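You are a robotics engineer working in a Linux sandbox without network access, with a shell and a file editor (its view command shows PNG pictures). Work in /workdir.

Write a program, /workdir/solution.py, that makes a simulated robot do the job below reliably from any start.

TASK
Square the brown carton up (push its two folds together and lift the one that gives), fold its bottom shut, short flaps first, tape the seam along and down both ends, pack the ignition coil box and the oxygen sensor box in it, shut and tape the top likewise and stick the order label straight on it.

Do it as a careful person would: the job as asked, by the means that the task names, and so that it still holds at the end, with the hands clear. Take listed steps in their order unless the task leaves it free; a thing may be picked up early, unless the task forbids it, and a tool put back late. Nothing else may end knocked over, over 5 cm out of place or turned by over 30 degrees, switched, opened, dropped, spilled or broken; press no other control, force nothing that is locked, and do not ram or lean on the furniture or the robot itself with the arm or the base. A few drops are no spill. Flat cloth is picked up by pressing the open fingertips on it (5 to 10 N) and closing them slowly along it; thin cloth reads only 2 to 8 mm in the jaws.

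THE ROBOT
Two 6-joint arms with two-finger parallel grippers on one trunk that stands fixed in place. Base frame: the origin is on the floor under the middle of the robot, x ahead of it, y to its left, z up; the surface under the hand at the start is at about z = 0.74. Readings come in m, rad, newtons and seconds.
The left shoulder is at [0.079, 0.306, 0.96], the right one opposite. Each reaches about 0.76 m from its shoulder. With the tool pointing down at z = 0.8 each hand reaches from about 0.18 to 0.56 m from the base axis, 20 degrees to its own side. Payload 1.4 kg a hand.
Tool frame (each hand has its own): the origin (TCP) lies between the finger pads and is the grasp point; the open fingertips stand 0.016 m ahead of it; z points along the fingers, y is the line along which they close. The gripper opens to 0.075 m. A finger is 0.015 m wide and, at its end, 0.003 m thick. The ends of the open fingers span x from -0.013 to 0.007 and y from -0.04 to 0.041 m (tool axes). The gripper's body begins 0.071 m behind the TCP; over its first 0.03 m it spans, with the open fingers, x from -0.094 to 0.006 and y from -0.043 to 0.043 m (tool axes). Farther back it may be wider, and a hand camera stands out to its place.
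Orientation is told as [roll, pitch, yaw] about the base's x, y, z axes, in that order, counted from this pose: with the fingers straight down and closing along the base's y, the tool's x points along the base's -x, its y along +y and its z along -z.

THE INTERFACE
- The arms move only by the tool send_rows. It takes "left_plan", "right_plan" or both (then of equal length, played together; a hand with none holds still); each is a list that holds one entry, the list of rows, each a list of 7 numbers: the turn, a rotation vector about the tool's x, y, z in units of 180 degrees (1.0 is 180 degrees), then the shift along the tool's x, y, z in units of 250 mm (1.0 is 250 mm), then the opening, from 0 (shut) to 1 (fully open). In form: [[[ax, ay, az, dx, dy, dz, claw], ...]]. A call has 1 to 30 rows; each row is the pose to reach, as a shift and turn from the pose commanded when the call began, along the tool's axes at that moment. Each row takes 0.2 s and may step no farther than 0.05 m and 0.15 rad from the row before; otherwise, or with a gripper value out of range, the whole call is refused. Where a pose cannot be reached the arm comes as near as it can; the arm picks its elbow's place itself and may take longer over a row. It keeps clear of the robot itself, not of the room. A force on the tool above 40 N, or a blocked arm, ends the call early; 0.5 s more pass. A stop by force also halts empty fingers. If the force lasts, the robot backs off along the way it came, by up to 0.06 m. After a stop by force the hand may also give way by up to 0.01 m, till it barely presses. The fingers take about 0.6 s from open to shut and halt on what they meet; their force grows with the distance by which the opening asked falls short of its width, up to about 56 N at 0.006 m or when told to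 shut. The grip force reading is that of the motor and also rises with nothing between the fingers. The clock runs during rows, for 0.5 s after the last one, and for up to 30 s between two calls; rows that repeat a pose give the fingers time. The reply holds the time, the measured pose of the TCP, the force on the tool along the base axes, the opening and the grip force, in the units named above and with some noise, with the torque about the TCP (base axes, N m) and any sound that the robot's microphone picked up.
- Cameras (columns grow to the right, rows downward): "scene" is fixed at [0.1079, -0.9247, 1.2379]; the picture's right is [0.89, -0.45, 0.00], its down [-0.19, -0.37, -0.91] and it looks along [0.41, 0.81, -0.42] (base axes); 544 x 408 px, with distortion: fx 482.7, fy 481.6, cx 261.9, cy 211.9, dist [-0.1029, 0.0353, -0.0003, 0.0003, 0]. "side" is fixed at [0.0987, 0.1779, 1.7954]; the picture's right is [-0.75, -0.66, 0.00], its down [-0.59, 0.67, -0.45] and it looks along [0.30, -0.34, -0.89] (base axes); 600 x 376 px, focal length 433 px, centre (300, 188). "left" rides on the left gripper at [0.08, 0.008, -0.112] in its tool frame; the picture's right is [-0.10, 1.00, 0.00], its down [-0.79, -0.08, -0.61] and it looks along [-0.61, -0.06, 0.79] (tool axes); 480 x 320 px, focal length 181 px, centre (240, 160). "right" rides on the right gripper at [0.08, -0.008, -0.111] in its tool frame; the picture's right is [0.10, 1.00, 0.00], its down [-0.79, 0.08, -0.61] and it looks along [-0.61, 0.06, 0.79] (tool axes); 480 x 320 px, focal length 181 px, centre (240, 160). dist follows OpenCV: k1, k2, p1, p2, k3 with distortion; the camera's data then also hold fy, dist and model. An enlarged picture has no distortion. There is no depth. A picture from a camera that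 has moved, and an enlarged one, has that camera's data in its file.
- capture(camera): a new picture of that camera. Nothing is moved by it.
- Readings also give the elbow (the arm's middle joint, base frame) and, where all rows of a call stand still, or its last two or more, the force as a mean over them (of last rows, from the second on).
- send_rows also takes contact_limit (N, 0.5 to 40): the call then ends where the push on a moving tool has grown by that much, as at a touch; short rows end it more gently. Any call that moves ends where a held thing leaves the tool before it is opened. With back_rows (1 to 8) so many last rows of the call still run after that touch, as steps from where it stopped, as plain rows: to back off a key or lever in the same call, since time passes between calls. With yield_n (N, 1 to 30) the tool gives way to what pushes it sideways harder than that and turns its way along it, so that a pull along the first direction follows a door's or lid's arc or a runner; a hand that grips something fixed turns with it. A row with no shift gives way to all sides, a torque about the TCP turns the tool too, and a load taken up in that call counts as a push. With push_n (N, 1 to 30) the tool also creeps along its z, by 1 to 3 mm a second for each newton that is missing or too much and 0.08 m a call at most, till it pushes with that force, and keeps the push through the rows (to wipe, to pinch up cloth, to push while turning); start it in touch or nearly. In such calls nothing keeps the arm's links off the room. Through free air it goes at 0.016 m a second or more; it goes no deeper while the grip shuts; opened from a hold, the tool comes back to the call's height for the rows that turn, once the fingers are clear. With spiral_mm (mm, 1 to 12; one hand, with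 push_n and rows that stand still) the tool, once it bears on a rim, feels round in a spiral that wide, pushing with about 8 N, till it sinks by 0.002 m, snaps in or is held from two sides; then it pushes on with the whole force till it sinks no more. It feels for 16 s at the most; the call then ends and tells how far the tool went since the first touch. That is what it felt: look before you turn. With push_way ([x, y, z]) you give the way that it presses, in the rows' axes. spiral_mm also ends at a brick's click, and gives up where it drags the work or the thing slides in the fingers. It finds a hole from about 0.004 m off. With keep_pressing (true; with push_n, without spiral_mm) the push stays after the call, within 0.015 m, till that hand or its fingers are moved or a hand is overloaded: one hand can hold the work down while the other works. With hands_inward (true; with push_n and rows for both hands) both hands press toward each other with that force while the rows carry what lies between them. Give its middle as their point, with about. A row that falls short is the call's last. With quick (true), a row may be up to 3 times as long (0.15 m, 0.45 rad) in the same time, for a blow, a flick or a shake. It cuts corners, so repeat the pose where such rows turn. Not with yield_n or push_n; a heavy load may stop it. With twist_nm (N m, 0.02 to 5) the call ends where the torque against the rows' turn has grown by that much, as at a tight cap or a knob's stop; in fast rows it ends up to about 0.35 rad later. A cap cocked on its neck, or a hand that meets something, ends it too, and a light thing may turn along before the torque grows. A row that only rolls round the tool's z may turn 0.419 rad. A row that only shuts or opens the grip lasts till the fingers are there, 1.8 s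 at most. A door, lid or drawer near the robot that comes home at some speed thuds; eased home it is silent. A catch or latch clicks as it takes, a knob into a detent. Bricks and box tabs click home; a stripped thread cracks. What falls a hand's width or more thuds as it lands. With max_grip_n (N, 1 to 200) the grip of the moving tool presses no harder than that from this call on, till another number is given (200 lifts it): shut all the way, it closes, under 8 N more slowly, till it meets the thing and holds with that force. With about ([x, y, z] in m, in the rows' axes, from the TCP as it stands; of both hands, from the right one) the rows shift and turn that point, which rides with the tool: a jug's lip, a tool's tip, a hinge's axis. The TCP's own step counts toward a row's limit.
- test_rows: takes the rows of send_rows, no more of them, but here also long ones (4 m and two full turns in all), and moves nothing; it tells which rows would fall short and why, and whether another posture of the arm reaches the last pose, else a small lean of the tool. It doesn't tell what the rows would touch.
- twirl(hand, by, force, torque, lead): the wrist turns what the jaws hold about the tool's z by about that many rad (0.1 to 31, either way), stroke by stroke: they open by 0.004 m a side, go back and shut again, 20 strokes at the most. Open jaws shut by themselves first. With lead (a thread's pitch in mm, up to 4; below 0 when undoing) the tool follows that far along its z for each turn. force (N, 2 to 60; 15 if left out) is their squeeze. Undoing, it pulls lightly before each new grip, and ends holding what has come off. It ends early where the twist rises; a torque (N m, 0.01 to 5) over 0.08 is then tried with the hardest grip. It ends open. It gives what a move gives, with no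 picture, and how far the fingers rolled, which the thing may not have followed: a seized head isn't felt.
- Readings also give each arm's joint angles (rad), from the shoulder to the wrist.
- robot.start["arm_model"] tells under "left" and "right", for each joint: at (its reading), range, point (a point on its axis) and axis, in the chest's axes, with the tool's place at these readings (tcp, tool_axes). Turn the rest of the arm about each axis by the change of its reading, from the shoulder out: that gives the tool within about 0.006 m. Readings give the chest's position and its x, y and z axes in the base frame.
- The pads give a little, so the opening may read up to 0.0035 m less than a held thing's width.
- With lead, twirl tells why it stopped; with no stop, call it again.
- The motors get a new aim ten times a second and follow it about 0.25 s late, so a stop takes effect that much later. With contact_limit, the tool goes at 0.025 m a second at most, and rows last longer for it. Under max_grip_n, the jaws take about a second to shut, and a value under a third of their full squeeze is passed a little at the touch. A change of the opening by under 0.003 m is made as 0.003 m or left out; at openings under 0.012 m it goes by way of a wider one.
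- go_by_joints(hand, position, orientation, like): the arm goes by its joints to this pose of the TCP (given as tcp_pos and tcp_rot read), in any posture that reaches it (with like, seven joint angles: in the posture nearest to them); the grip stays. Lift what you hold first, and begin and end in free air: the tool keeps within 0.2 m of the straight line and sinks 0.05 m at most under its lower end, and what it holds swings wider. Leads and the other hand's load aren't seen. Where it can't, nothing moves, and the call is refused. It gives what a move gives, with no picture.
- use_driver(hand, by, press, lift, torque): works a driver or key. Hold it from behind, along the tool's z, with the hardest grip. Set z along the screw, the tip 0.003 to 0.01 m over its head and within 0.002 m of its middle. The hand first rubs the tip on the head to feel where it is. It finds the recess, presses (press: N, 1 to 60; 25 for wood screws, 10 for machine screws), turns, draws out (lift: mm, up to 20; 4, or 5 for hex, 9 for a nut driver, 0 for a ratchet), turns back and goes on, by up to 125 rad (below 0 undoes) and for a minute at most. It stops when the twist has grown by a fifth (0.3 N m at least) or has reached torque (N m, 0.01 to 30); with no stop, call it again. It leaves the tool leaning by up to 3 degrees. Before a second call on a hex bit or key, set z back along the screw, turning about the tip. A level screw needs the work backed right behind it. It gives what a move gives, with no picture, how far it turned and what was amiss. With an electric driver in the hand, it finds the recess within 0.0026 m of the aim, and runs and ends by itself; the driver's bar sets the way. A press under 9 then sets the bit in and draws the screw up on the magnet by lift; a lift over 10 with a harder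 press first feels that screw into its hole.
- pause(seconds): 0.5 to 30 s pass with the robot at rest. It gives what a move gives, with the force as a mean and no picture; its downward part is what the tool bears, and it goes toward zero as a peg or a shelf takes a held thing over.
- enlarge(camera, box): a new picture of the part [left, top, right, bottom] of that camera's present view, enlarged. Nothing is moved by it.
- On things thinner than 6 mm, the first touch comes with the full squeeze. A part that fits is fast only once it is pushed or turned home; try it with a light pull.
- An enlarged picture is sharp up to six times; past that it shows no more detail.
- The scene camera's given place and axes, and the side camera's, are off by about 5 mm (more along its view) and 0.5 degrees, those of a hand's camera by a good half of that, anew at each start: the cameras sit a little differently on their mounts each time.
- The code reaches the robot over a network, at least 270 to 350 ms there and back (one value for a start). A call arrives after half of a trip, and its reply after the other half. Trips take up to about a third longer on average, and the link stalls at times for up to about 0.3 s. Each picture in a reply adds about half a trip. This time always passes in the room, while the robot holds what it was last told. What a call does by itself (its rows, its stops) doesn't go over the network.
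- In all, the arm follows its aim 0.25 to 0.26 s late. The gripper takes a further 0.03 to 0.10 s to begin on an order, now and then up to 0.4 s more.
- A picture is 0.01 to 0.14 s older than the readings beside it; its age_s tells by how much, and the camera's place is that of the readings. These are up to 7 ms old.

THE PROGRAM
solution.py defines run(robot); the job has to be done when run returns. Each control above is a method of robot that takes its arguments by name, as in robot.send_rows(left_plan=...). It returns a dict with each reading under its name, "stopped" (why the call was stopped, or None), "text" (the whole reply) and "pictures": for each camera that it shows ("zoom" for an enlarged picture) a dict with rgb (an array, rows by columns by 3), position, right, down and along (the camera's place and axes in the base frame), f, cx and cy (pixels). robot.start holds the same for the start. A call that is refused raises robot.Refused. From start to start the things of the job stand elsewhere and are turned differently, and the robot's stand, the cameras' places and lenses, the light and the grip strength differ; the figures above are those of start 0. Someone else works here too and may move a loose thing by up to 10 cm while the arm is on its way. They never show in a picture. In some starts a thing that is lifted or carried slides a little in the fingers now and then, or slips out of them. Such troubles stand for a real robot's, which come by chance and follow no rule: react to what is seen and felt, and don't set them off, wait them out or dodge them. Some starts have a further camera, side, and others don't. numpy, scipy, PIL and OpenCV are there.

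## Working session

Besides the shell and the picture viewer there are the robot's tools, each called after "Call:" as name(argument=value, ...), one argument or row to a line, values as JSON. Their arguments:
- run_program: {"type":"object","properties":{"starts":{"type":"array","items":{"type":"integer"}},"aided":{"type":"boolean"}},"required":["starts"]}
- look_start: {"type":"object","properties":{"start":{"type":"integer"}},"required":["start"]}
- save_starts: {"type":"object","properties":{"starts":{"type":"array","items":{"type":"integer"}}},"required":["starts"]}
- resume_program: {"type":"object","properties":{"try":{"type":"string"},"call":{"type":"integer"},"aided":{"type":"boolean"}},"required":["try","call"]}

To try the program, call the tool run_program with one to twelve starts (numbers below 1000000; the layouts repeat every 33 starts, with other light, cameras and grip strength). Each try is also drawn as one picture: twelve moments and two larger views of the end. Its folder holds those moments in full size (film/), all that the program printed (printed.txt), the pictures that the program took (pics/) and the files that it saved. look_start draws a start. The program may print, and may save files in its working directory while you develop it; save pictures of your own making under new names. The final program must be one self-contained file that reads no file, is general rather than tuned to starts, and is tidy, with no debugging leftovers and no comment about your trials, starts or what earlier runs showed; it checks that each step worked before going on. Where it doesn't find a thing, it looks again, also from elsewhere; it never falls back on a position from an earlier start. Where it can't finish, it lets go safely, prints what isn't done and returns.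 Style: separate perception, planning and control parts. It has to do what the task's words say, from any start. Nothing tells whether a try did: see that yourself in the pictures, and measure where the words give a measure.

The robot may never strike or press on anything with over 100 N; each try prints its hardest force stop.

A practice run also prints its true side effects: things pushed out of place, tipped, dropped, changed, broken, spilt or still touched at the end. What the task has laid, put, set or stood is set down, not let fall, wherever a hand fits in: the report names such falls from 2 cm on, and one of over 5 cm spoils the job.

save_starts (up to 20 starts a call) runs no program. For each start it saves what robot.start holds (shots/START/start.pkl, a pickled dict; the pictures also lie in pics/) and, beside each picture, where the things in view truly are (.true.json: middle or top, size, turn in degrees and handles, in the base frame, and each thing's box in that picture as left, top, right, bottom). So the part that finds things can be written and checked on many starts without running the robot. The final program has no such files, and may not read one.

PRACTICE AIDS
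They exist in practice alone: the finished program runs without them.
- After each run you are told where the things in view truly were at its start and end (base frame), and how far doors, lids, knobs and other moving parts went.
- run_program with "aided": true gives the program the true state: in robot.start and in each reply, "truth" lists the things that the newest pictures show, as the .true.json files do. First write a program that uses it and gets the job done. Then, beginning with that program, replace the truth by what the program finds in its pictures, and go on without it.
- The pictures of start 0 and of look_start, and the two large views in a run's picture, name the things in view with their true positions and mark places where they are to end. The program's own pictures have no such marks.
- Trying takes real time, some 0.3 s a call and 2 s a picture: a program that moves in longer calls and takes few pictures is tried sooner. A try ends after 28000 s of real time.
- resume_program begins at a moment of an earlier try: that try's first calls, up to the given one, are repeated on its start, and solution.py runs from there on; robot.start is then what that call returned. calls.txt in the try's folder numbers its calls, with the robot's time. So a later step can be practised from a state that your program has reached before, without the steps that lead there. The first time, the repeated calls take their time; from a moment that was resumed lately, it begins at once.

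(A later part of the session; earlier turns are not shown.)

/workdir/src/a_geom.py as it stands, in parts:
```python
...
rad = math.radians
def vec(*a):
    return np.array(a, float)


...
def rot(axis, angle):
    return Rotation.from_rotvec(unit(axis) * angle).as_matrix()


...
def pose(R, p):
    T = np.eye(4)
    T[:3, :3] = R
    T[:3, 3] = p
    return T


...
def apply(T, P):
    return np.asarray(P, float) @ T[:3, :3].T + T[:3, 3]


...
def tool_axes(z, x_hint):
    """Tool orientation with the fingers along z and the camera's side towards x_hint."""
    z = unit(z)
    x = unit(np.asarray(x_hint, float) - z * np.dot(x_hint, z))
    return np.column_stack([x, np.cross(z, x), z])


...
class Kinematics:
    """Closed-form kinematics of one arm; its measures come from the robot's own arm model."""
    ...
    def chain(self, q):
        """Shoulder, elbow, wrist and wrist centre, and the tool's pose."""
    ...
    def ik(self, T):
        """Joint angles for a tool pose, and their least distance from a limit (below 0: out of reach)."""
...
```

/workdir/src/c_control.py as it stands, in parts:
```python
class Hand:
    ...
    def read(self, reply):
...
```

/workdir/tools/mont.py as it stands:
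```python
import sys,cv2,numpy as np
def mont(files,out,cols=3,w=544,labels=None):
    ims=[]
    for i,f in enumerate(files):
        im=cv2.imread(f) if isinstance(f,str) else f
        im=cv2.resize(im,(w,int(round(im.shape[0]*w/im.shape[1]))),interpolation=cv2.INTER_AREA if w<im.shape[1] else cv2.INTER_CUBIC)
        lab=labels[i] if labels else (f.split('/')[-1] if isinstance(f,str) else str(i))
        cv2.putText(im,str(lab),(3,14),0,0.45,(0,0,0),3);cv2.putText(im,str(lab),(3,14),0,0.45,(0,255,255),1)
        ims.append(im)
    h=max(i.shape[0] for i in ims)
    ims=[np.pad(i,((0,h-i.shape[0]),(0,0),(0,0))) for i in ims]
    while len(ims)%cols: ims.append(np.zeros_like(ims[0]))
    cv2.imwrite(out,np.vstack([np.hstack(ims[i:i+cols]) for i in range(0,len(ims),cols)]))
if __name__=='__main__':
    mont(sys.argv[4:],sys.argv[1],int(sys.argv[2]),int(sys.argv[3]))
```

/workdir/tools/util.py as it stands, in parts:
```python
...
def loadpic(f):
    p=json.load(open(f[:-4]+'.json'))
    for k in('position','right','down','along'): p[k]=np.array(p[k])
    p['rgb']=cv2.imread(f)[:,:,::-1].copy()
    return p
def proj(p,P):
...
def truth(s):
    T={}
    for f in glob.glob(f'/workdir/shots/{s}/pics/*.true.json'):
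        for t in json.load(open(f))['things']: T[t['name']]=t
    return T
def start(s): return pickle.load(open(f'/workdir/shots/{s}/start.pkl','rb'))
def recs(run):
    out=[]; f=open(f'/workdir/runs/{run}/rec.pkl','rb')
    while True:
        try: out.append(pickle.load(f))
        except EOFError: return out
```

View /workdir/runs/015_start5/film.png

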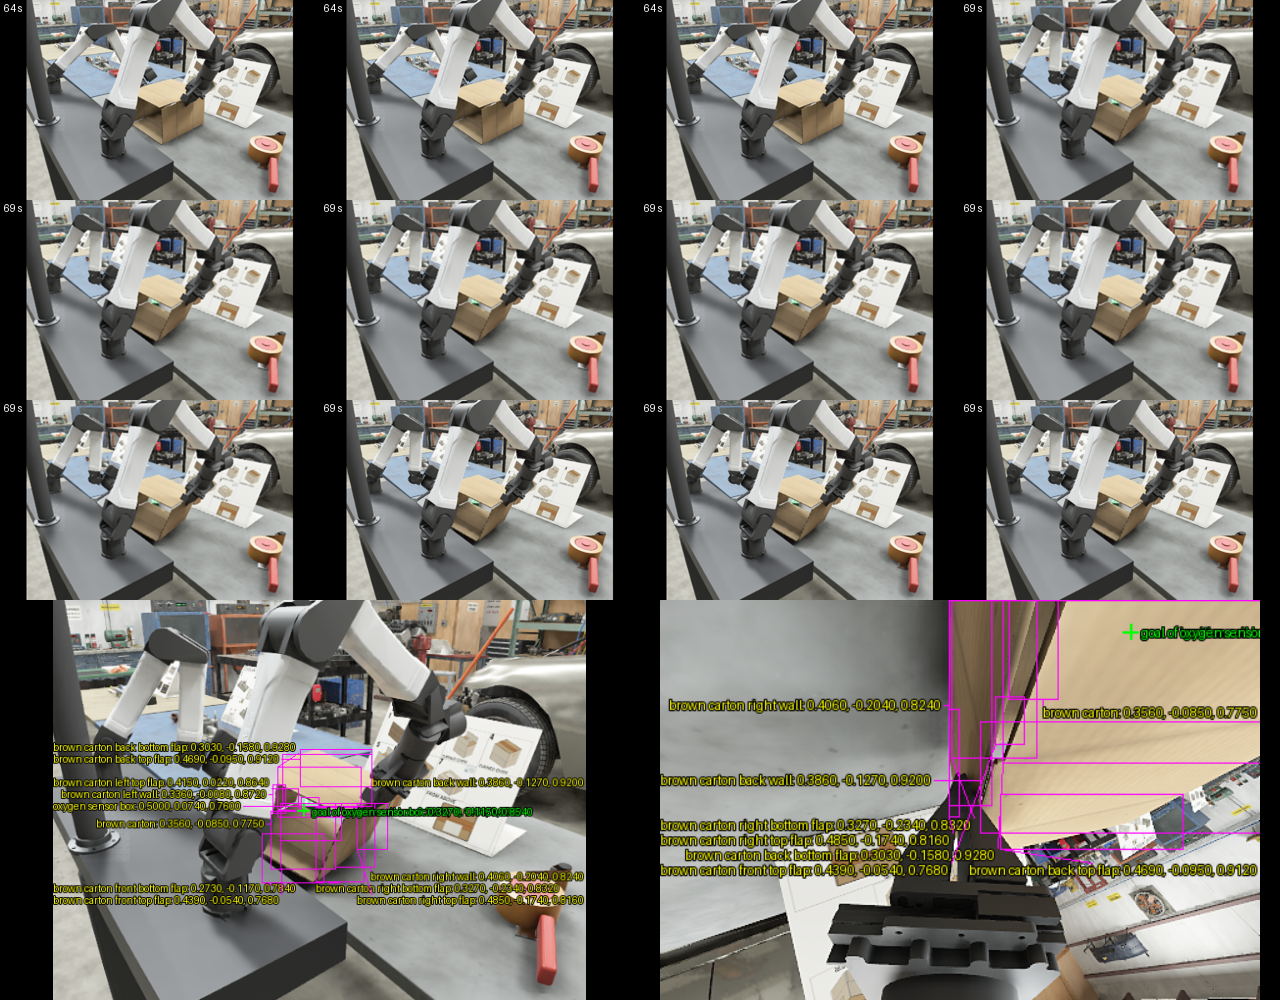

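```bash
cd /workdir && ls view runs/00[3-7]*/ | head -150; python3 -c "
import sys; sys.path.insert(0,'tools')
from util import *
for s in (0,5,6):
    T=truth(s)
    for k,v in T.items():
        if 'carton' not in k: print(s,v)
"
```

```text
runs/003_start0/:
calls.txt
film
film.png
pics
printed.txt
solution.py

runs/004_start6/:
calls.txt
film
film.png
pics
printed.txt
solution.py

runs/005_start6/:
calls.txt
film
film.png
pics
printed.txt
solution.py

runs/006_start6/:
calls.txt
film
film.png
go.npy
gx.npy
gy.npy
log.txt
pics
printed.txt
pushed.pkl
solution.py
up.pkl
v001_gx.json
v001_gx.png
v002_gy.json
v002_gy.png
v003_go.json
v003_go.png
v004_z.json
v004_z.png
v005_z.json
v005_z.png
v006_z.json
v006_z.png
v007_z.json
v007_z.png
v008_z.json
v008_z.png
v009_z.json
v009_z.png
v010_z.json
v010_z.png
v011_z.json
v011_z.png

runs/007_start6/:
calls.txt
film
film.png
log.txt
pics
printed.txt
pushed.pkl
solution.py
up.pkl
v001_z.json
v001_z.png
v002_z.json
v002_z.png
v003_z.json
v003_z.png
v004_z.json
v004_z.png
v005_z.json
v005_z.png
v006_z.json
v006_z.png
v007_z.json
v007_z.png

view:
a.png
0 {'name': 'ignition coil box', 'centre': [0.303, 0.005, 0.762], 'size': [0.15, 0.052, 0.045], 'yaw': -84.0, 'tilt': 0, 'foot_top_z': [0.74, 0.785], 'box': [0, 93, 79, 147]}
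0 {'name': 'oxygen sensor box', 'centre': [0.483, 0.004, 0.76], 'size': [0.11, 0.045, 0.04], 'yaw': -116.0, 'tilt': 0, 'foot_top_z': [0.74, 0.78], 'box': [49, 176, 116, 212]}
0 {'name': 'order label', 'centre': [0.647, 0.011, 0.815], 'size': [0.064, 0.1, 0.0], 'yaw': -74.0, 'tilt': 0, 'foot_top_z': [0.814, 0.816], 'box': [87, 242, 135, 266]}
0 {'name': 'scrap tray', 'centre': [0.605, 0.637, 0.755], 'size': [0.13, 0.15, 0.03], 'yaw': -89.0, 'tilt': 0, 'foot_top_z': [0.74, 0.77], 'box': [336, 173, 393, 218]}
5 {'name': 'ignition coil box', 'centre': [0.298, 0.121, 0.762], 'size': [0.15, 0.052, 0.045], 'yaw': -90.0, 'tilt': 0, 'foot_top_z': [0.74, 0.785], 'box': [8, 92, 122, 140]}
5 {'name': 'oxygen sensor box', 'centre': [0.505, 0.049, 0.76], 'size': [0.11, 0.045, 0.04], 'yaw': -115.0, 'tilt': 0, 'foot_top_z': [0.74, 0.78], 'box': [70, 180, 129, 212]}
5 {'name': 'order label', 'centre': [0.619, 0.161, 0.815], 'size': [0.064, 0.1, 0.0], 'yaw': -76.0, 'tilt': 0, 'foot_top_z': [0.814, 0.816]}
6 {'name': 'ignition coil box', 'centre': [0.447, 0.216, 0.762], 'size': [0.15, 0.052, 0.045], 'yaw': 29.0, 'tilt': 0, 'foot_top_z': [0.74, 0.785], 'box': [214, 101, 281, 178]}
6 {'name': 'oxygen sensor box', 'centre': [0.653, 0.096, 0.76], 'size': [0.11, 0.045, 0.04], 'yaw': -155.0, 'tilt': 0, 'foot_top_z': [0.74, 0.78], 'box': [201, 191, 230, 230]}
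6 {'name': 'order label', 'centre': [0.618, 0.226, 0.815], 'size': [0.064, 0.1, 0.0], 'yaw': -94.0, 'tilt': 0, 'foot_top_z': [0.814, 0.816], 'box': [247, 202, 277, 229]}
6 {'name': 'label feeder', 'centre': [0.651, 0.224, 0.777], 'size': [0.12, 0.118, 0.075], 'yaw': -94.0, 'tilt': 0, 'foot_top_z': [0.74, 0.815], 'box': [235, 187, 288, 238]}
```

```bash
cd /workdir && python3 tools/mont.py view/a.png 3 520 runs/006_start6/v00[1-3]*.png; grep -l -i gun shots/*/pics/*.true.json | head -50 | tr '\n' ' '; python3 -c "
import sys; sys.path.insert(0,'tools')
from util import *
for s in range(33):
    T=truth(s)
    for k,v in T.items():
        if 'gun' in k or 'dispens' in k: print(s,v)
"; cat exp/e1.py | head -60
```

```text
shots/13/pics/000_left.true.json shots/13/pics/000_right.true.json shots/13/pics/000_scene.true.json shots/13/pics/000_side.true.json shots/21/pics/000_left.true.json shots/21/pics/000_right.true.json shots/21/pics/000_scene.true.json shots/21/pics/000_side.true.json shots/9/pics/000_left.true.json shots/9/pics/000_right.true.json shots/9/pics/000_scene.true.json shots/9/pics/000_side.true.json 9 {'name': 'red tape gun', 'centre': [0.494, -0.578, 0.769], 'size': [0.307, 0.125, 0.058], 'yaw': -13.0, 'tilt': 0, 'foot_top_z': [0.74, 0.798], 'handles': [[0.399, -0.574, 0.769]]}
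13 {'name': 'red tape gun', 'centre': [0.473, -0.476, 0.769], 'size': [0.307, 0.125, 0.058], 'yaw': -15.0, 'tilt': 0, 'foot_top_z': [0.74, 0.798], 'handles': [[0.378, -0.469, 0.769]], 'box': [0, 169, 26, 205]}
21 {'name': 'red tape gun', 'centre': [0.401, -0.558, 0.769], 'size': [0.307, 0.125, 0.058], 'yaw': -11.0, 'tilt': 0, 'foot_top_z': [0.74, 0.798], 'handles': [[0.306, -0.558, 0.769]]}
def run(robot):
    print(os.getcwd(), os.path.exists('/workdir/src'))
    rig = Rig(robot); L, R = rig.left, rig.right
    t=time.time()
    r = rig.move({R:[pose(DOWN, (0.36,-0.3,0.95))]})
    print(time.time()-t, r['text'], list(r['pictures']), [k for k in r if k not in robot.start]); show(rig)
    t=time.time(); r=robot.capture(camera='right'); print(time.time()-t, r['text'], list(r))
    t=time.time(); r=rig.take(robot.pause(seconds=5)); print(time.time()-t); show(rig)
    # look at the left gripper with the right camera and at the gun
    r = rig.move({R:[pose(tool_axes((-0.2,0,-1),-X), (0.40,-0.47,0.86))]}); show(rig)
    robot.capture(camera='right')
    try:
        r=robot.test_rows(right_plan=[[[0,0,0,-2,0,0,1]]]); print(r['text'])
    except Exception as e: print(e)
    r = rig.move({R:[pose(DOWN, (0.28,-0.35,0.86))]}); show(rig)
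    r = rig.grip({R:0}); show(rig)
    r = rig.move({R:[pose(DOWN, (0.28,-0.35,0.72))]},contact_limit=8); show(rig); print(r['text'])
    r=rig.take(robot.pause(seconds=1)); show(rig)
    r = rig.move({R:[shifted(R.cmd,(0,0,0.03))]}); show(rig)
    r = rig.move({R:[shifted(R.cmd,(0,0,0.03))]}); show(rig)
    for yaw in (0,45,90,-45):
        r = rig.move({R:[pose(rot(Z,rad(yaw))@DOWN, (0.35,-0.35,0.9))]}); show(rig)
        zoom(robot,'scene',(0.35,-0.35,1.0),0.28)
```

View /workdir/view/a.png

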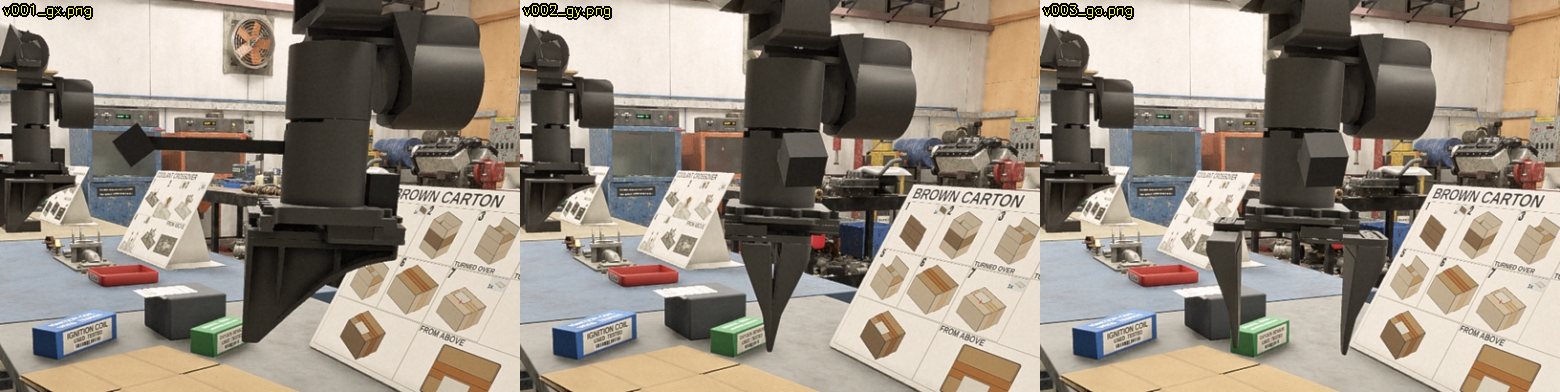

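```bash
cd /workdir && ls runs/004_start6/pics runs/005_start6/pics runs/003_start0/pics; python3 - <<E
import sys; sys.path.insert(0,'tools')
from util import *
ims=[]
for s in (9,13,21):
    T=truth(s)['red tape gun']
    for c in('scene','side','right'):
        p=loadpic(f'shots/{s}/pics/000_{c}.png'); u=proj(p,np.array([T['centre']]))[0]; print(s,c,u)
E
python3 tools/mont.py view/a.png 4 400 runs/004_start6/pics/*.png runs/005_start6/pics/*.png
```

```text
runs/003_start0/pics:
000_left.json
000_left.png
000_right.json
000_right.png
000_scene.json
000_scene.png
000_side.json
000_side.png
001_zoom.json
001_zoom.png
002_zoom.json
002_zoom.png
003_zoom.json
003_zoom.png
004_zoom.json
004_zoom.png
005_zoom.json
005_zoom.png
006_zoom.json
006_zoom.png

runs/004_start6/pics:
000_left.json
000_left.png
000_right.json
000_right.png
000_scene.json
000_scene.png
000_side.json
000_side.png
001_zoom.json
001_zoom.png
002_zoom.json
002_zoom.png
003_zoom.json
003_zoom.png
004_zoom.json
004_zoom.png
005_zoom.json
005_zoom.png
006_zoom.json
006_zoom.png
007_zoom.json
007_zoom.png
008_zoom.json
008_zoom.png

runs/005_start6/pics:
000_left.json
000_left.png
000_right.json
000_right.png
000_scene.json
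000_scene.png
000_side.json
000_side.png
002_right.json
002_right.png
006_right.json
006_right.png
018_zoom.json
018_zoom.png
020_zoom.json
020_zoom.png
023_zoom.json
023_zoom.png
026_zoom.json
026_zoom.png
9 scene [436.84950376 288.9713715 ]
9 side [377.56819752  60.17686504]
9 right [ 73.38450695 133.46305642]
13 scene [445.3455401  136.36620141]
13 side [193.08346457  79.44538946]
13 right [ 75.27973208 135.86081287]
21 scene [349.71320037 319.8203468 ]
21 side [477.34056211 162.44537995]
21 right [75.56782635 86.42941882]
```

View /workdir/view/a.png

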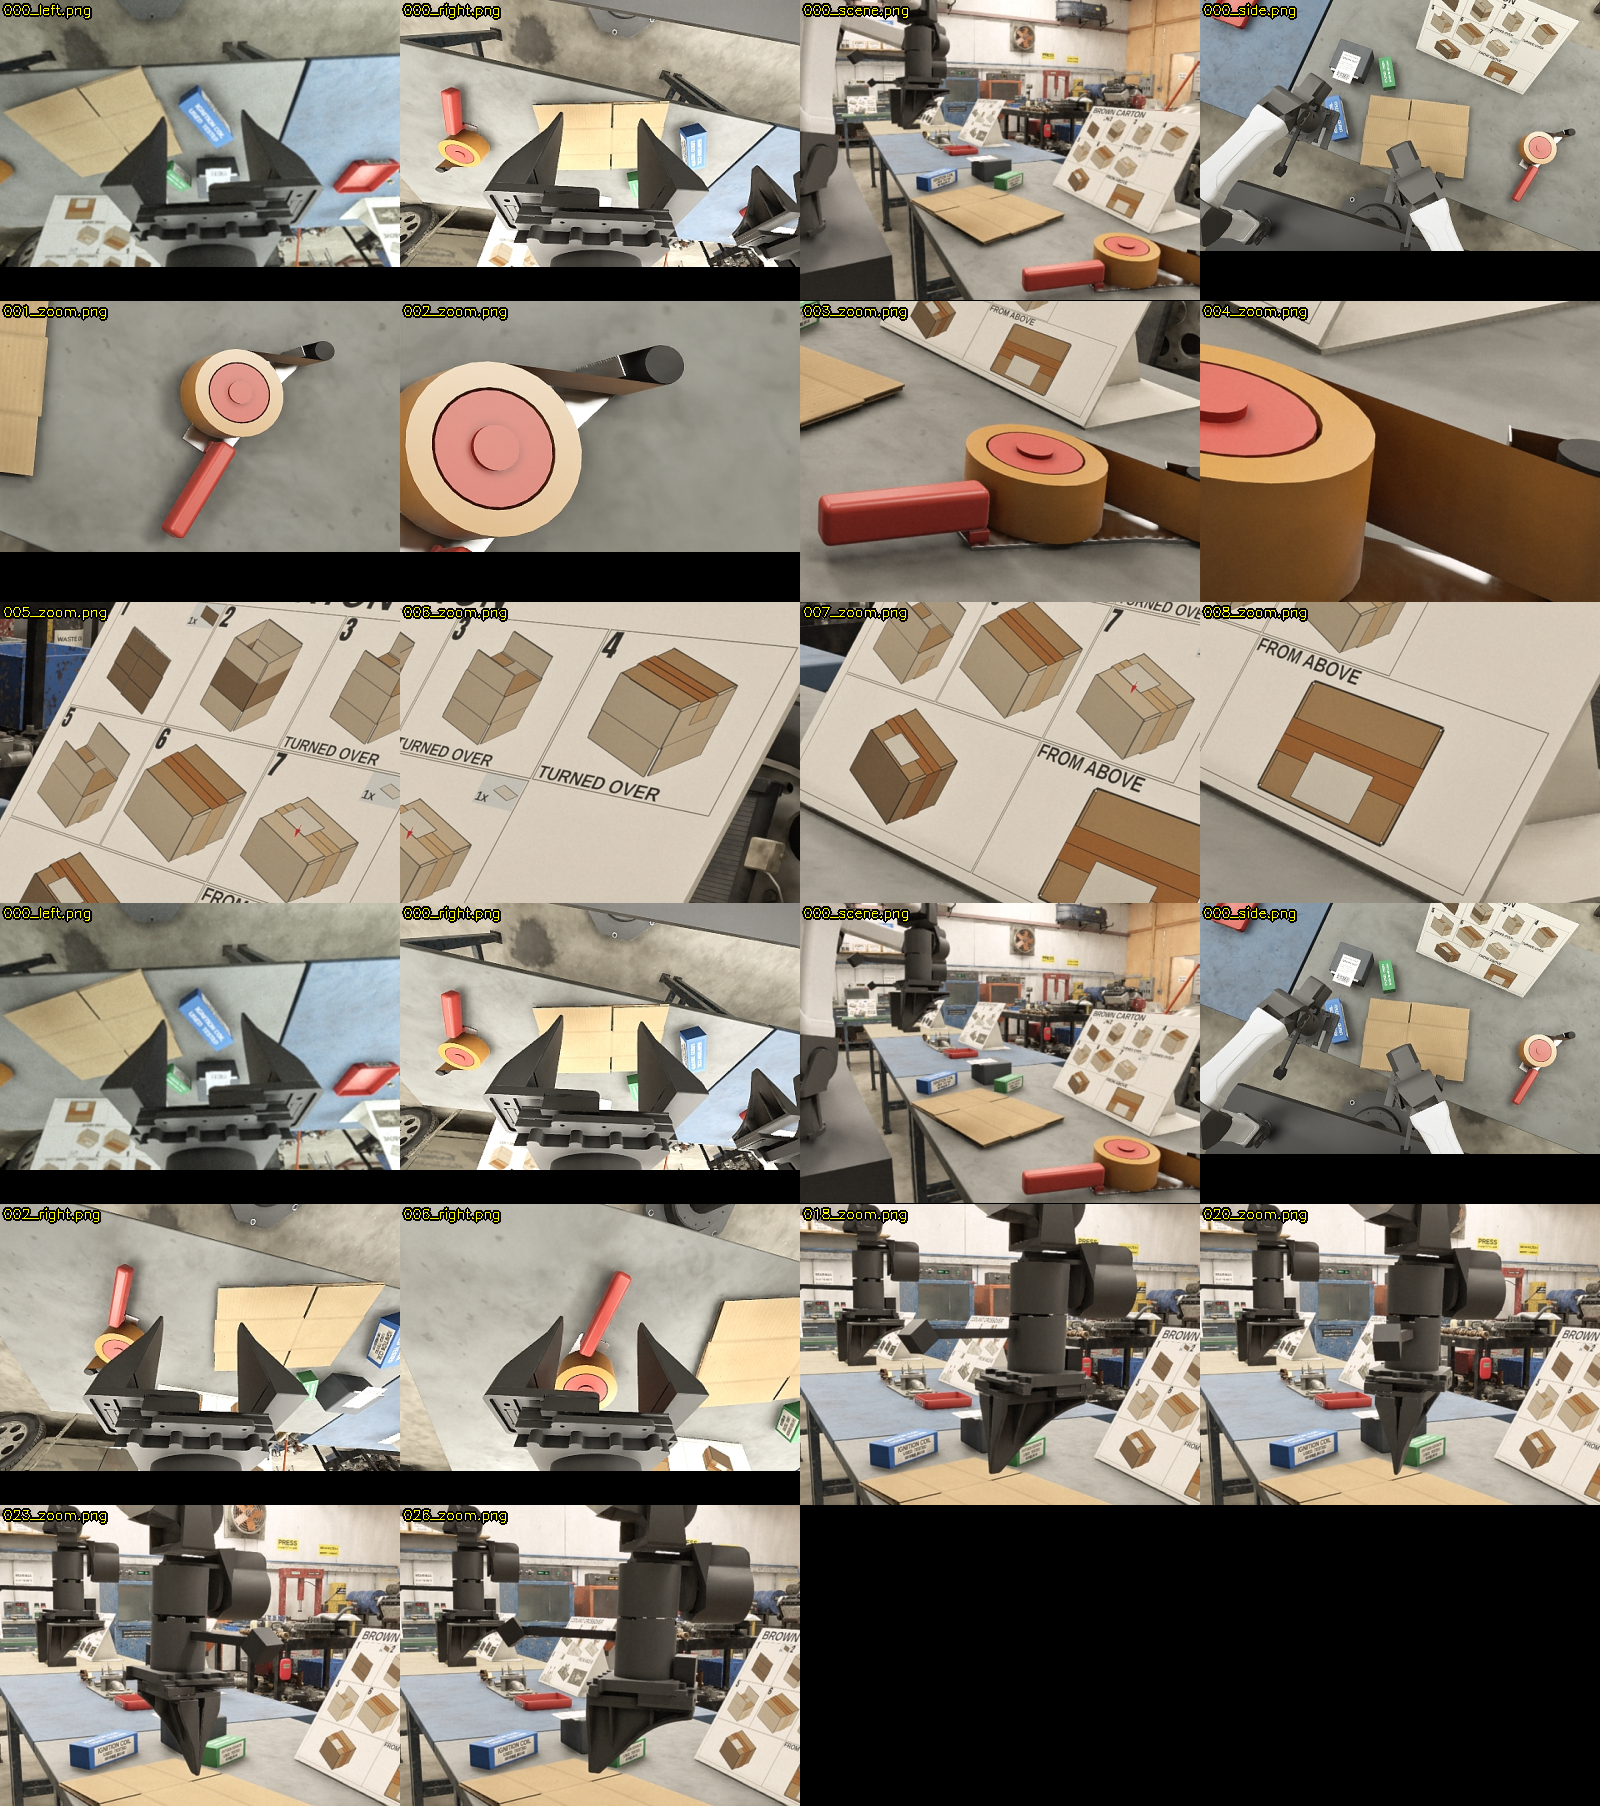

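```bash
cd /workdir && cat > tools/kin.py <<'E'
import sys; sys.path.insert(0,'/workdir/tools')
from util import *
exec(open('/workdir/src/a_geom.py').read())
np.set_printoptions(precision=3,suppress=True,linewidth=200)
_s=start(5); K={h:Kinematics(_s['arm_model'][h],np.array(_s['chest position'])) for h in('left','right')}
E
python3 - <<'E'
import sys; sys.path.insert(0,'/workdir/tools')
from kin import *
print(K['left'].range)
for run in('015_start5','014_start5'):
    for r in recs(run)[-1:]:
        q=np.array(r['r']['left_joint angles'])[Kinematics.USED]; p,T=K['left'].chain(q); print(q,np.array(p),T[:3,3],T[:3,2],T[:3,0])
for s in (0,5,6,9,13,21): print(s,start(s)['chest position'])
ims=[]
for s in (5,6,9,0):
    for c in ('scene','side'):
        import os
        f=f'shots/{s}/pics/000_{c}.png'
        if not os.path.exists(f): continue
        p=loadpic(f); im=p['rgb'][:,:,::-1].copy(); im=cv2.resize(im,None,fx=1.5,fy=1.5)
        for z,col in((0.90,(0,0,255)),(0.85,(0,255,0))):
            for x in (0.12,):
                P=np.array([[x,y,z] for y in np.linspace(-.4,.4,41)])
                for u in proj(p,P): cv2.circle(im,tuple(((u+.5)*1.5).astype(int)),1,col,-1)
        ims.append(cv2.resize(im,(640,430)))
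cv2.imwrite('view/a.png',np.vstack([np.hstack(ims[i:i+2]) for i in(0,2)]))
E
```

```text
[[-2.583  3.019]
 [-1.536  2.059]
 [ 0.035  3.054]
 [-1.536  1.536]
 [ 0.035  3.107]
 [-2.059  2.059]]
[ 0.517  0.623  2.669 -1.169  0.958  1.122] [[0.078 0.29  0.96 ]
 [0.211 0.214 1.174]
 [0.231 0.203 0.923]
 [0.286 0.172 0.884]] [0.298 0.018 0.809] [ 0.321 -0.844 -0.429] [-0.946 -0.31  -0.098]
[ 0.572  0.412  2.522 -0.424  0.953  0.813] [[0.077 0.289 0.96 ]
 [0.166 0.232 1.202]
 [0.258 0.173 0.974]
 [0.294 0.149 0.915]] [0.266 0.022 0.802] [ 0.091 -0.748 -0.658] [-0.996 -0.063 -0.066]
0 [0.0, -0.0, 0.96]
5 [0.0002, -0.0, 0.9599]
6 [-0.0002, 0.0001, 0.9602]
9 [-0.0002, -0.0, 0.96]
13 [-0.0001, -0.0001, 0.9598]
21 [0.0001, 0.0002, 0.9601]
```

View /workdir/view/a.png

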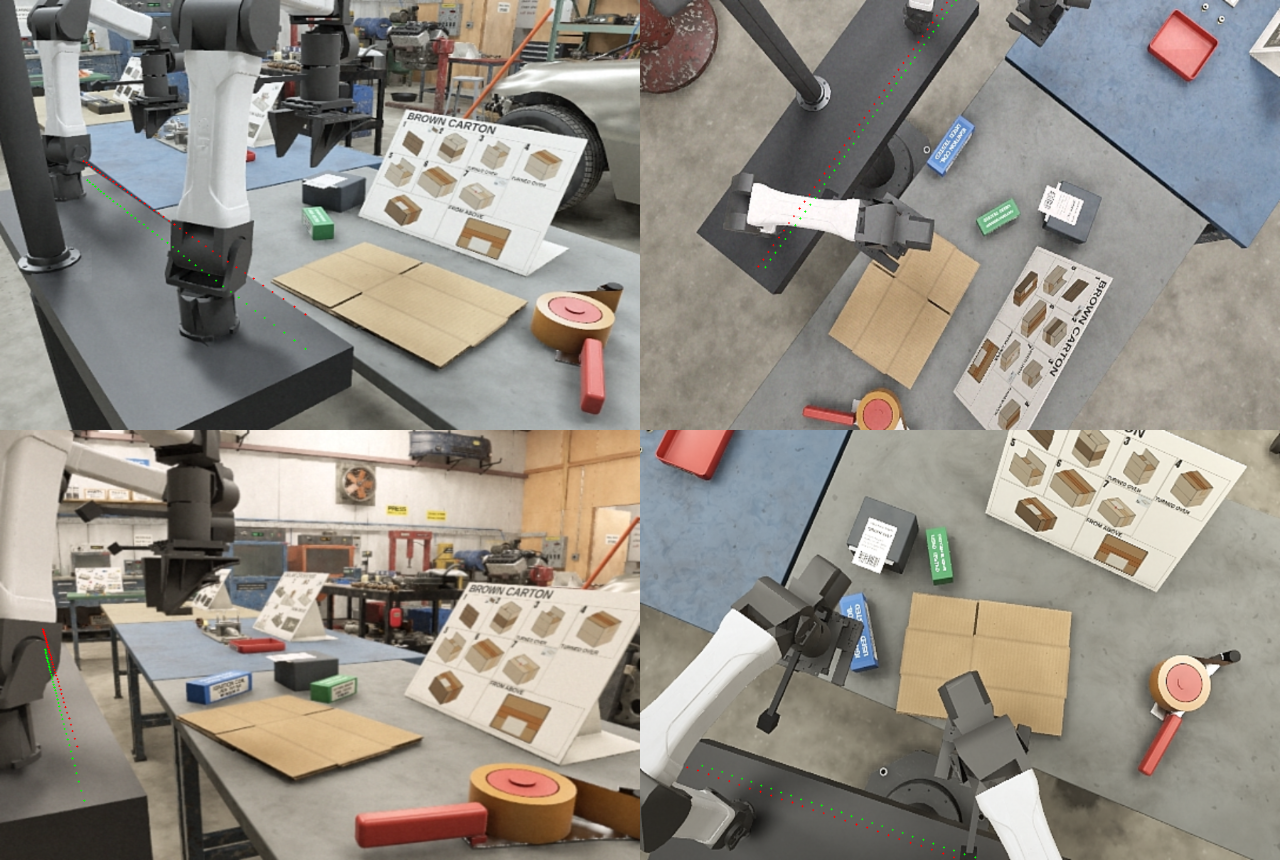

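```bash
cd /workdir && python3 - <<'E'
import sys; sys.path.insert(0,'/workdir/tools')
from kin import *
a=loadpic('shots/5/pics/000_scene.png'); b=loadpic('shots/5/pics/000_side.png')
def sc(p,u): H,W=p['rgb'].shape[:2]; return np.array([u[0]*W/640,u[1]*H/430])
for ua,ub in (((352,349),(137,293)),((160,420),(57,232))):
    r=least_squares(lambda P:np.r_[proj(a,P[None])[0]-sc(a,ua),proj(b,P[None])[0]-sc(b,ub)],[0.1,-0.4,0.85]); print(r.x,r.fun)
r=least_squares(lambda P:np.r_[proj(a,P[None])[0]-sc(a,(47,258)),proj(b,P[None])[0]-sc(b,(173,93))],[0.,0,0.85]); print('pole',r.x,r.fun)
E
cat > tools/gunsearch.py <<'E'
import sys; sys.path.insert(0,'/workdir/tools')
from kin import *
def beam(P): # distance from the plate
    return np.linalg.norm(np.maximum(0,np.array([P[0]-0.16,abs(P[1])-0.45,P[2]-0.86])))
def clear(k,T):
    q,m=k.ik(T); p,_=k.chain(q)
    c=min(beam(p[2])-.045,beam(p[3])-.05,beam(apply(T,(.085,0,-.123)))-.025,beam(apply(T,(-.09,0,-.06)))-.03)
    return m,c
def gunpose(c,phi,s,z,lam):
    w=vec(math.cos(phi),math.sin(phi),0); u=np.cross(Z,w)
    gx=-Z*math.cos(lam)-u*math.sin(lam); R=np.column_stack([gx,np.cross(-w,gx),-w])
    return pose(R,vec(*c,z)+u*s-R@vec(.1415,-.0505,0))
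if __name__=='__main__':
  res=[]
  for h in('right','left'):
    for flip in(0,1):
      for t in (-30,-15,0,15,30,40):
        # tool in gun frame
        z=vec(math.sin(rad(t)),0,-math.cos(rad(t))); g=pose(tool_axes(z,X if flip else -X),(-.05,-.0125,0))
        for phi in range(-90,91,15):
          for c in ((.42,-.12),(.42,-.2),(.38,-.12),(.46,-.12),(.42,-.05)):
            M=[];C=[]
            for top in(.92,.855):
              for s,dz,lam in((-.117,-.055,-5),(-.117,.012,0),(0,.012,25),(.117,.012,55),(.117,-.055,58)):
                G=gunpose(c,rad(phi),s,top+dz,rad(lam)); m,cl=clear(K[h],G@g); M.append(m); C.append(min(cl,beam(apply(G,(-.15,-.0125,0)))-.02))
            if min(M)>0.03 and min(C)>0.01: res.append((h,flip,t,phi,c,round(min(M),2),round(min(C),3)))
  import collections
  D=collections.defaultdict(list)
  for r in res: D[r[:3]+(r[4],)].append((r[3],r[5]))
  for k,v in D.items(): print(k,v)
E
python3 tools/gunsearch.py
```

```text
[ 0.17  -0.424  0.839] [ 2.249  0.204 -0.672 -4.572]
[-0.057 -0.432  0.872] [ 0.064  0.011 -0.065 -0.159]
pole [-0.048  0.     0.854] [ 3.031  0.804 -2.704 -4.139]
('right', 1, 0, (0.42, -0.12)) [(-15, 0.06), (0, 0.15), (15, 0.34), (30, 0.22)]
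('right', 1, 0, (0.42, -0.2)) [(-15, 0.04), (0, 0.2), (15, 0.23)]
('right', 1, 0, (0.38, -0.12)) [(0, 0.03), (15, 0.2)]
('right', 1, 0, (0.46, -0.12)) [(0, 0.29), (15, 0.44), (30, 0.24)]
('right', 1, 0, (0.42, -0.05)) [(0, 0.2), (15, 0.34), (30, 0.4), (45, 0.18)]
('right', 1, 15, (0.42, -0.12)) [(0, 0.1), (15, 0.31), (30, 0.45), (45, 0.51), (60, 0.17)]
('right', 1, 15, (0.42, -0.2)) [(0, 0.23), (15, 0.36), (30, 0.49), (45, 0.23)]
('right', 1, 15, (0.38, -0.12)) [(15, 0.23), (30, 0.35), (45, 0.48), (60, 0.19)]
('right', 1, 15, (0.46, -0.12)) [(15, 0.38), (30, 0.54), (45, 0.48), (60, 0.18)]
('right', 1, 15, (0.42, -0.05)) [(15, 0.27), (30, 0.42), (45, 0.59), (60, 0.42), (75, 0.07)]
('right', 1, 30, (0.42, -0.2)) [(15, 0.27), (30, 0.35), (45, 0.44)]
('right', 1, 30, (0.42, -0.12)) [(30, 0.32), (45, 0.43), (60, 0.41)]
('right', 1, 30, (0.38, -0.12)) [(30, 0.27), (45, 0.34), (60, 0.43)]
('right', 1, 30, (0.46, -0.12)) [(30, 0.38), (45, 0.52)]
('right', 1, 30, (0.42, -0.05)) [(30, 0.31), (45, 0.42), (60, 0.57)]
('right', 1, 40, (0.42, -0.12)) [(30, 0.24), (45, 0.38)]
('right', 1, 40, (0.42, -0.2)) [(30, 0.33), (45, 0.2)]
('right', 1, 40, (0.46, -0.12)) [(30, 0.35)]
('right', 1, 40, (0.38, -0.12)) [(45, 0.33), (60, 0.19)]
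('right', 1, 40, (0.42, -0.05)) [(45, 0.37)]
('left', 1, -15, (0.42, -0.12)) [(-60, 0.04), (-45, 0.15)]
('left', 1, -15, (0.42, -0.2)) [(-60, 0.24), (-45, 0.27), (-30, 0.05)]
('left', 1, -15, (0.46, -0.12)) [(-60, 0.08), (-45, 0.2), (-30, 0.07)]
('left', 1, -15, (0.38, -0.12)) [(-45, 0.07)]
('left', 1, 0, (0.38, -0.12)) [(-75, 0.18), (-60, 0.53), (-45, 0.38), (-30, 0.15)]
('left', 1, 0, (0.42, -0.12)) [(-60, 0.55), (-45, 0.49), (-30, 0.25), (-15, 0.04)]
('left', 1, 0, (0.42, -0.2)) [(-60, 0.71), (-45, 0.55)]
('left', 1, 0, (0.46, -0.12)) [(-60, 0.58), (-45, 0.61), (-30, 0.35), (-15, 0.07)]
('left', 1, 0, (0.42, -0.05)) [(-60, 0.46), (-45, 0.46), (-30, 0.23)]
('left', 1, 15, (0.38, -0.12)) [(-60, 0.51), (-45, 0.71), (-30, 0.52)]
('left', 1, 15, (0.42, -0.05)) [(-60, 0.05), (-45, 0.56), (-30, 0.63), (-15, 0.4)]
('left', 1, 15, (0.42, -0.12)) [(-45, 0.7), (-30, 0.6)]
('left', 1, 15, (0.42, -0.2)) [(-45, 0.14)]
('left', 1, 15, (0.46, -0.12)) [(-45, 0.69), (-30, 0.59)]
('left', 1, 30, (0.42, -0.12)) [(-45, 0.51)]
('left', 1, 30, (0.38, -0.12)) [(-45, 0.52)]
('left', 1, 30, (0.42, -0.05)) [(-45, 0.4), (-30, 0.56)]
```

```bash
cd /workdir
python3 - <<'E'
import sys; sys.path.insert(0,'/workdir/tools')
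from gunsearch import *
for s in (9,13,21):
    for k,v in truth(s).items():
        if k in('brown carton','brown carton left wall','brown carton inside') or 'carton' not in k: print(s,k,v.get('centre',v.get('top')),v.get('yaw'))
t=15;z=vec(math.sin(rad(t)),0,-math.cos(rad(t))); g=pose(tool_axes(z,X),(-.05,-.0125,0))
for s,dz,lam in((-.117,-.055,-5),(-.117,.012,0),(0,.012,25),(.117,.012,55),(.117,-.055,58)):
    G=gunpose((.42,-.12),rad(30),s,.92+dz,rad(lam)); print((G@g)[:3,3],np.degrees(K['right'].ik(G@g)[0]))
for yaw in(-130,-110,-90,30,50,70,90):
    G=pose(rot(Z,rad(yaw)),(0,0,0)); G[:3,3]=vec(.40,-.55,.769)-G[:3,:3]@vec(.035,0,0); print(yaw,np.degrees(K['right'].ik(G@g)[0]),K['right'].ik(G@g)[1])
E
python3 tools/mont.py view/a.png 2 700 shots/21/pics/000_s*.png shots/13/pics/000_s*.png
```

```text
9 brown carton [0.462, -0.289, 0.742] -115.0
9 ignition coil box [0.348, 0.017, 0.762] 74.0
9 brown carton inside [0.421, -0.271, 0.818] -115.0
9 oxygen sensor box [0.471, 0.015, 0.76] 106.0
9 order label [0.607, 0.011, 0.815] -60.0
9 brown carton left wall [0.474, -0.262, 0.748] None
9 red tape gun [0.494, -0.578, 0.769] -13.0
13 brown carton [0.407, -0.147, 0.742] -106.0
13 ignition coil box [0.535, 0.071, 0.762] -91.0
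13 brown carton inside [0.364, -0.134, 0.818] -106.0
13 oxygen sensor box [0.316, 0.153, 0.76] 83.0
13 order label [0.425, 0.237, 0.815] -83.0
13 brown carton left wall [0.416, -0.118, 0.748] None
13 label feeder [0.458, 0.241, 0.777] -83.0
13 red tape gun [0.473, -0.476, 0.769] -15.0
13 leaflet [0.723, -0.099, 0.873] -89.0
21 ignition coil box [0.278, 0.033, 0.762] -103.0
21 brown carton inside [0.325, -0.22, 0.818] -84.0
21 oxygen sensor box [0.442, 0.027, 0.76] 38.0
21 order label [0.579, 0.111, 0.815] -135.0
21 brown carton left wall [0.366, -0.185, 0.748] None
21 red tape gun [0.401, -0.558, 0.769] -11.0
21 leaflet [0.702, -0.367, 0.873] -94.0
[ 0.506 -0.269  1.052] [ -8.804  -2.303 120.193  -8.646  51.473  -7.092]
[ 0.498 -0.254  1.124] [ -5.338  -7.171 108.584   6.771  56.035 -10.399]
[ 0.397 -0.08   1.122] [ 43.085 -18.717 120.756   2.323 108.979 -21.009]
[0.294 0.098 1.073] [ 79.749  12.828 107.671 -12.696 150.951 -40.247]
[0.29  0.105 0.999] [ 80.648  21.597 115.718 -30.103 152.386 -43.537]
-130 [-14.201  55.837  75.407  55.407 103.475 -63.415] 0.5688559356822631
-110 [-12.473  43.649  99.108  39.253 104.868 -82.211] 0.6246384845075885
-90 [ -13.649   33.225  118.944   24.213  104.567 -104.112] 0.24240079450408492
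30 [-60.181  43.77   98.861  37.417  75.     89.813] 0.49195829797065316
50 [-58.329  55.963  75.099  53.755  75.777  71.07 ] 0.5976921226275225
70 [-54.723  72.273  42.668  73.738  77.718  54.342] 0.24892611472767423
90 [-50.042  86.761  13.751  91.095  80.432  38.984] -1.1689593429538403
```

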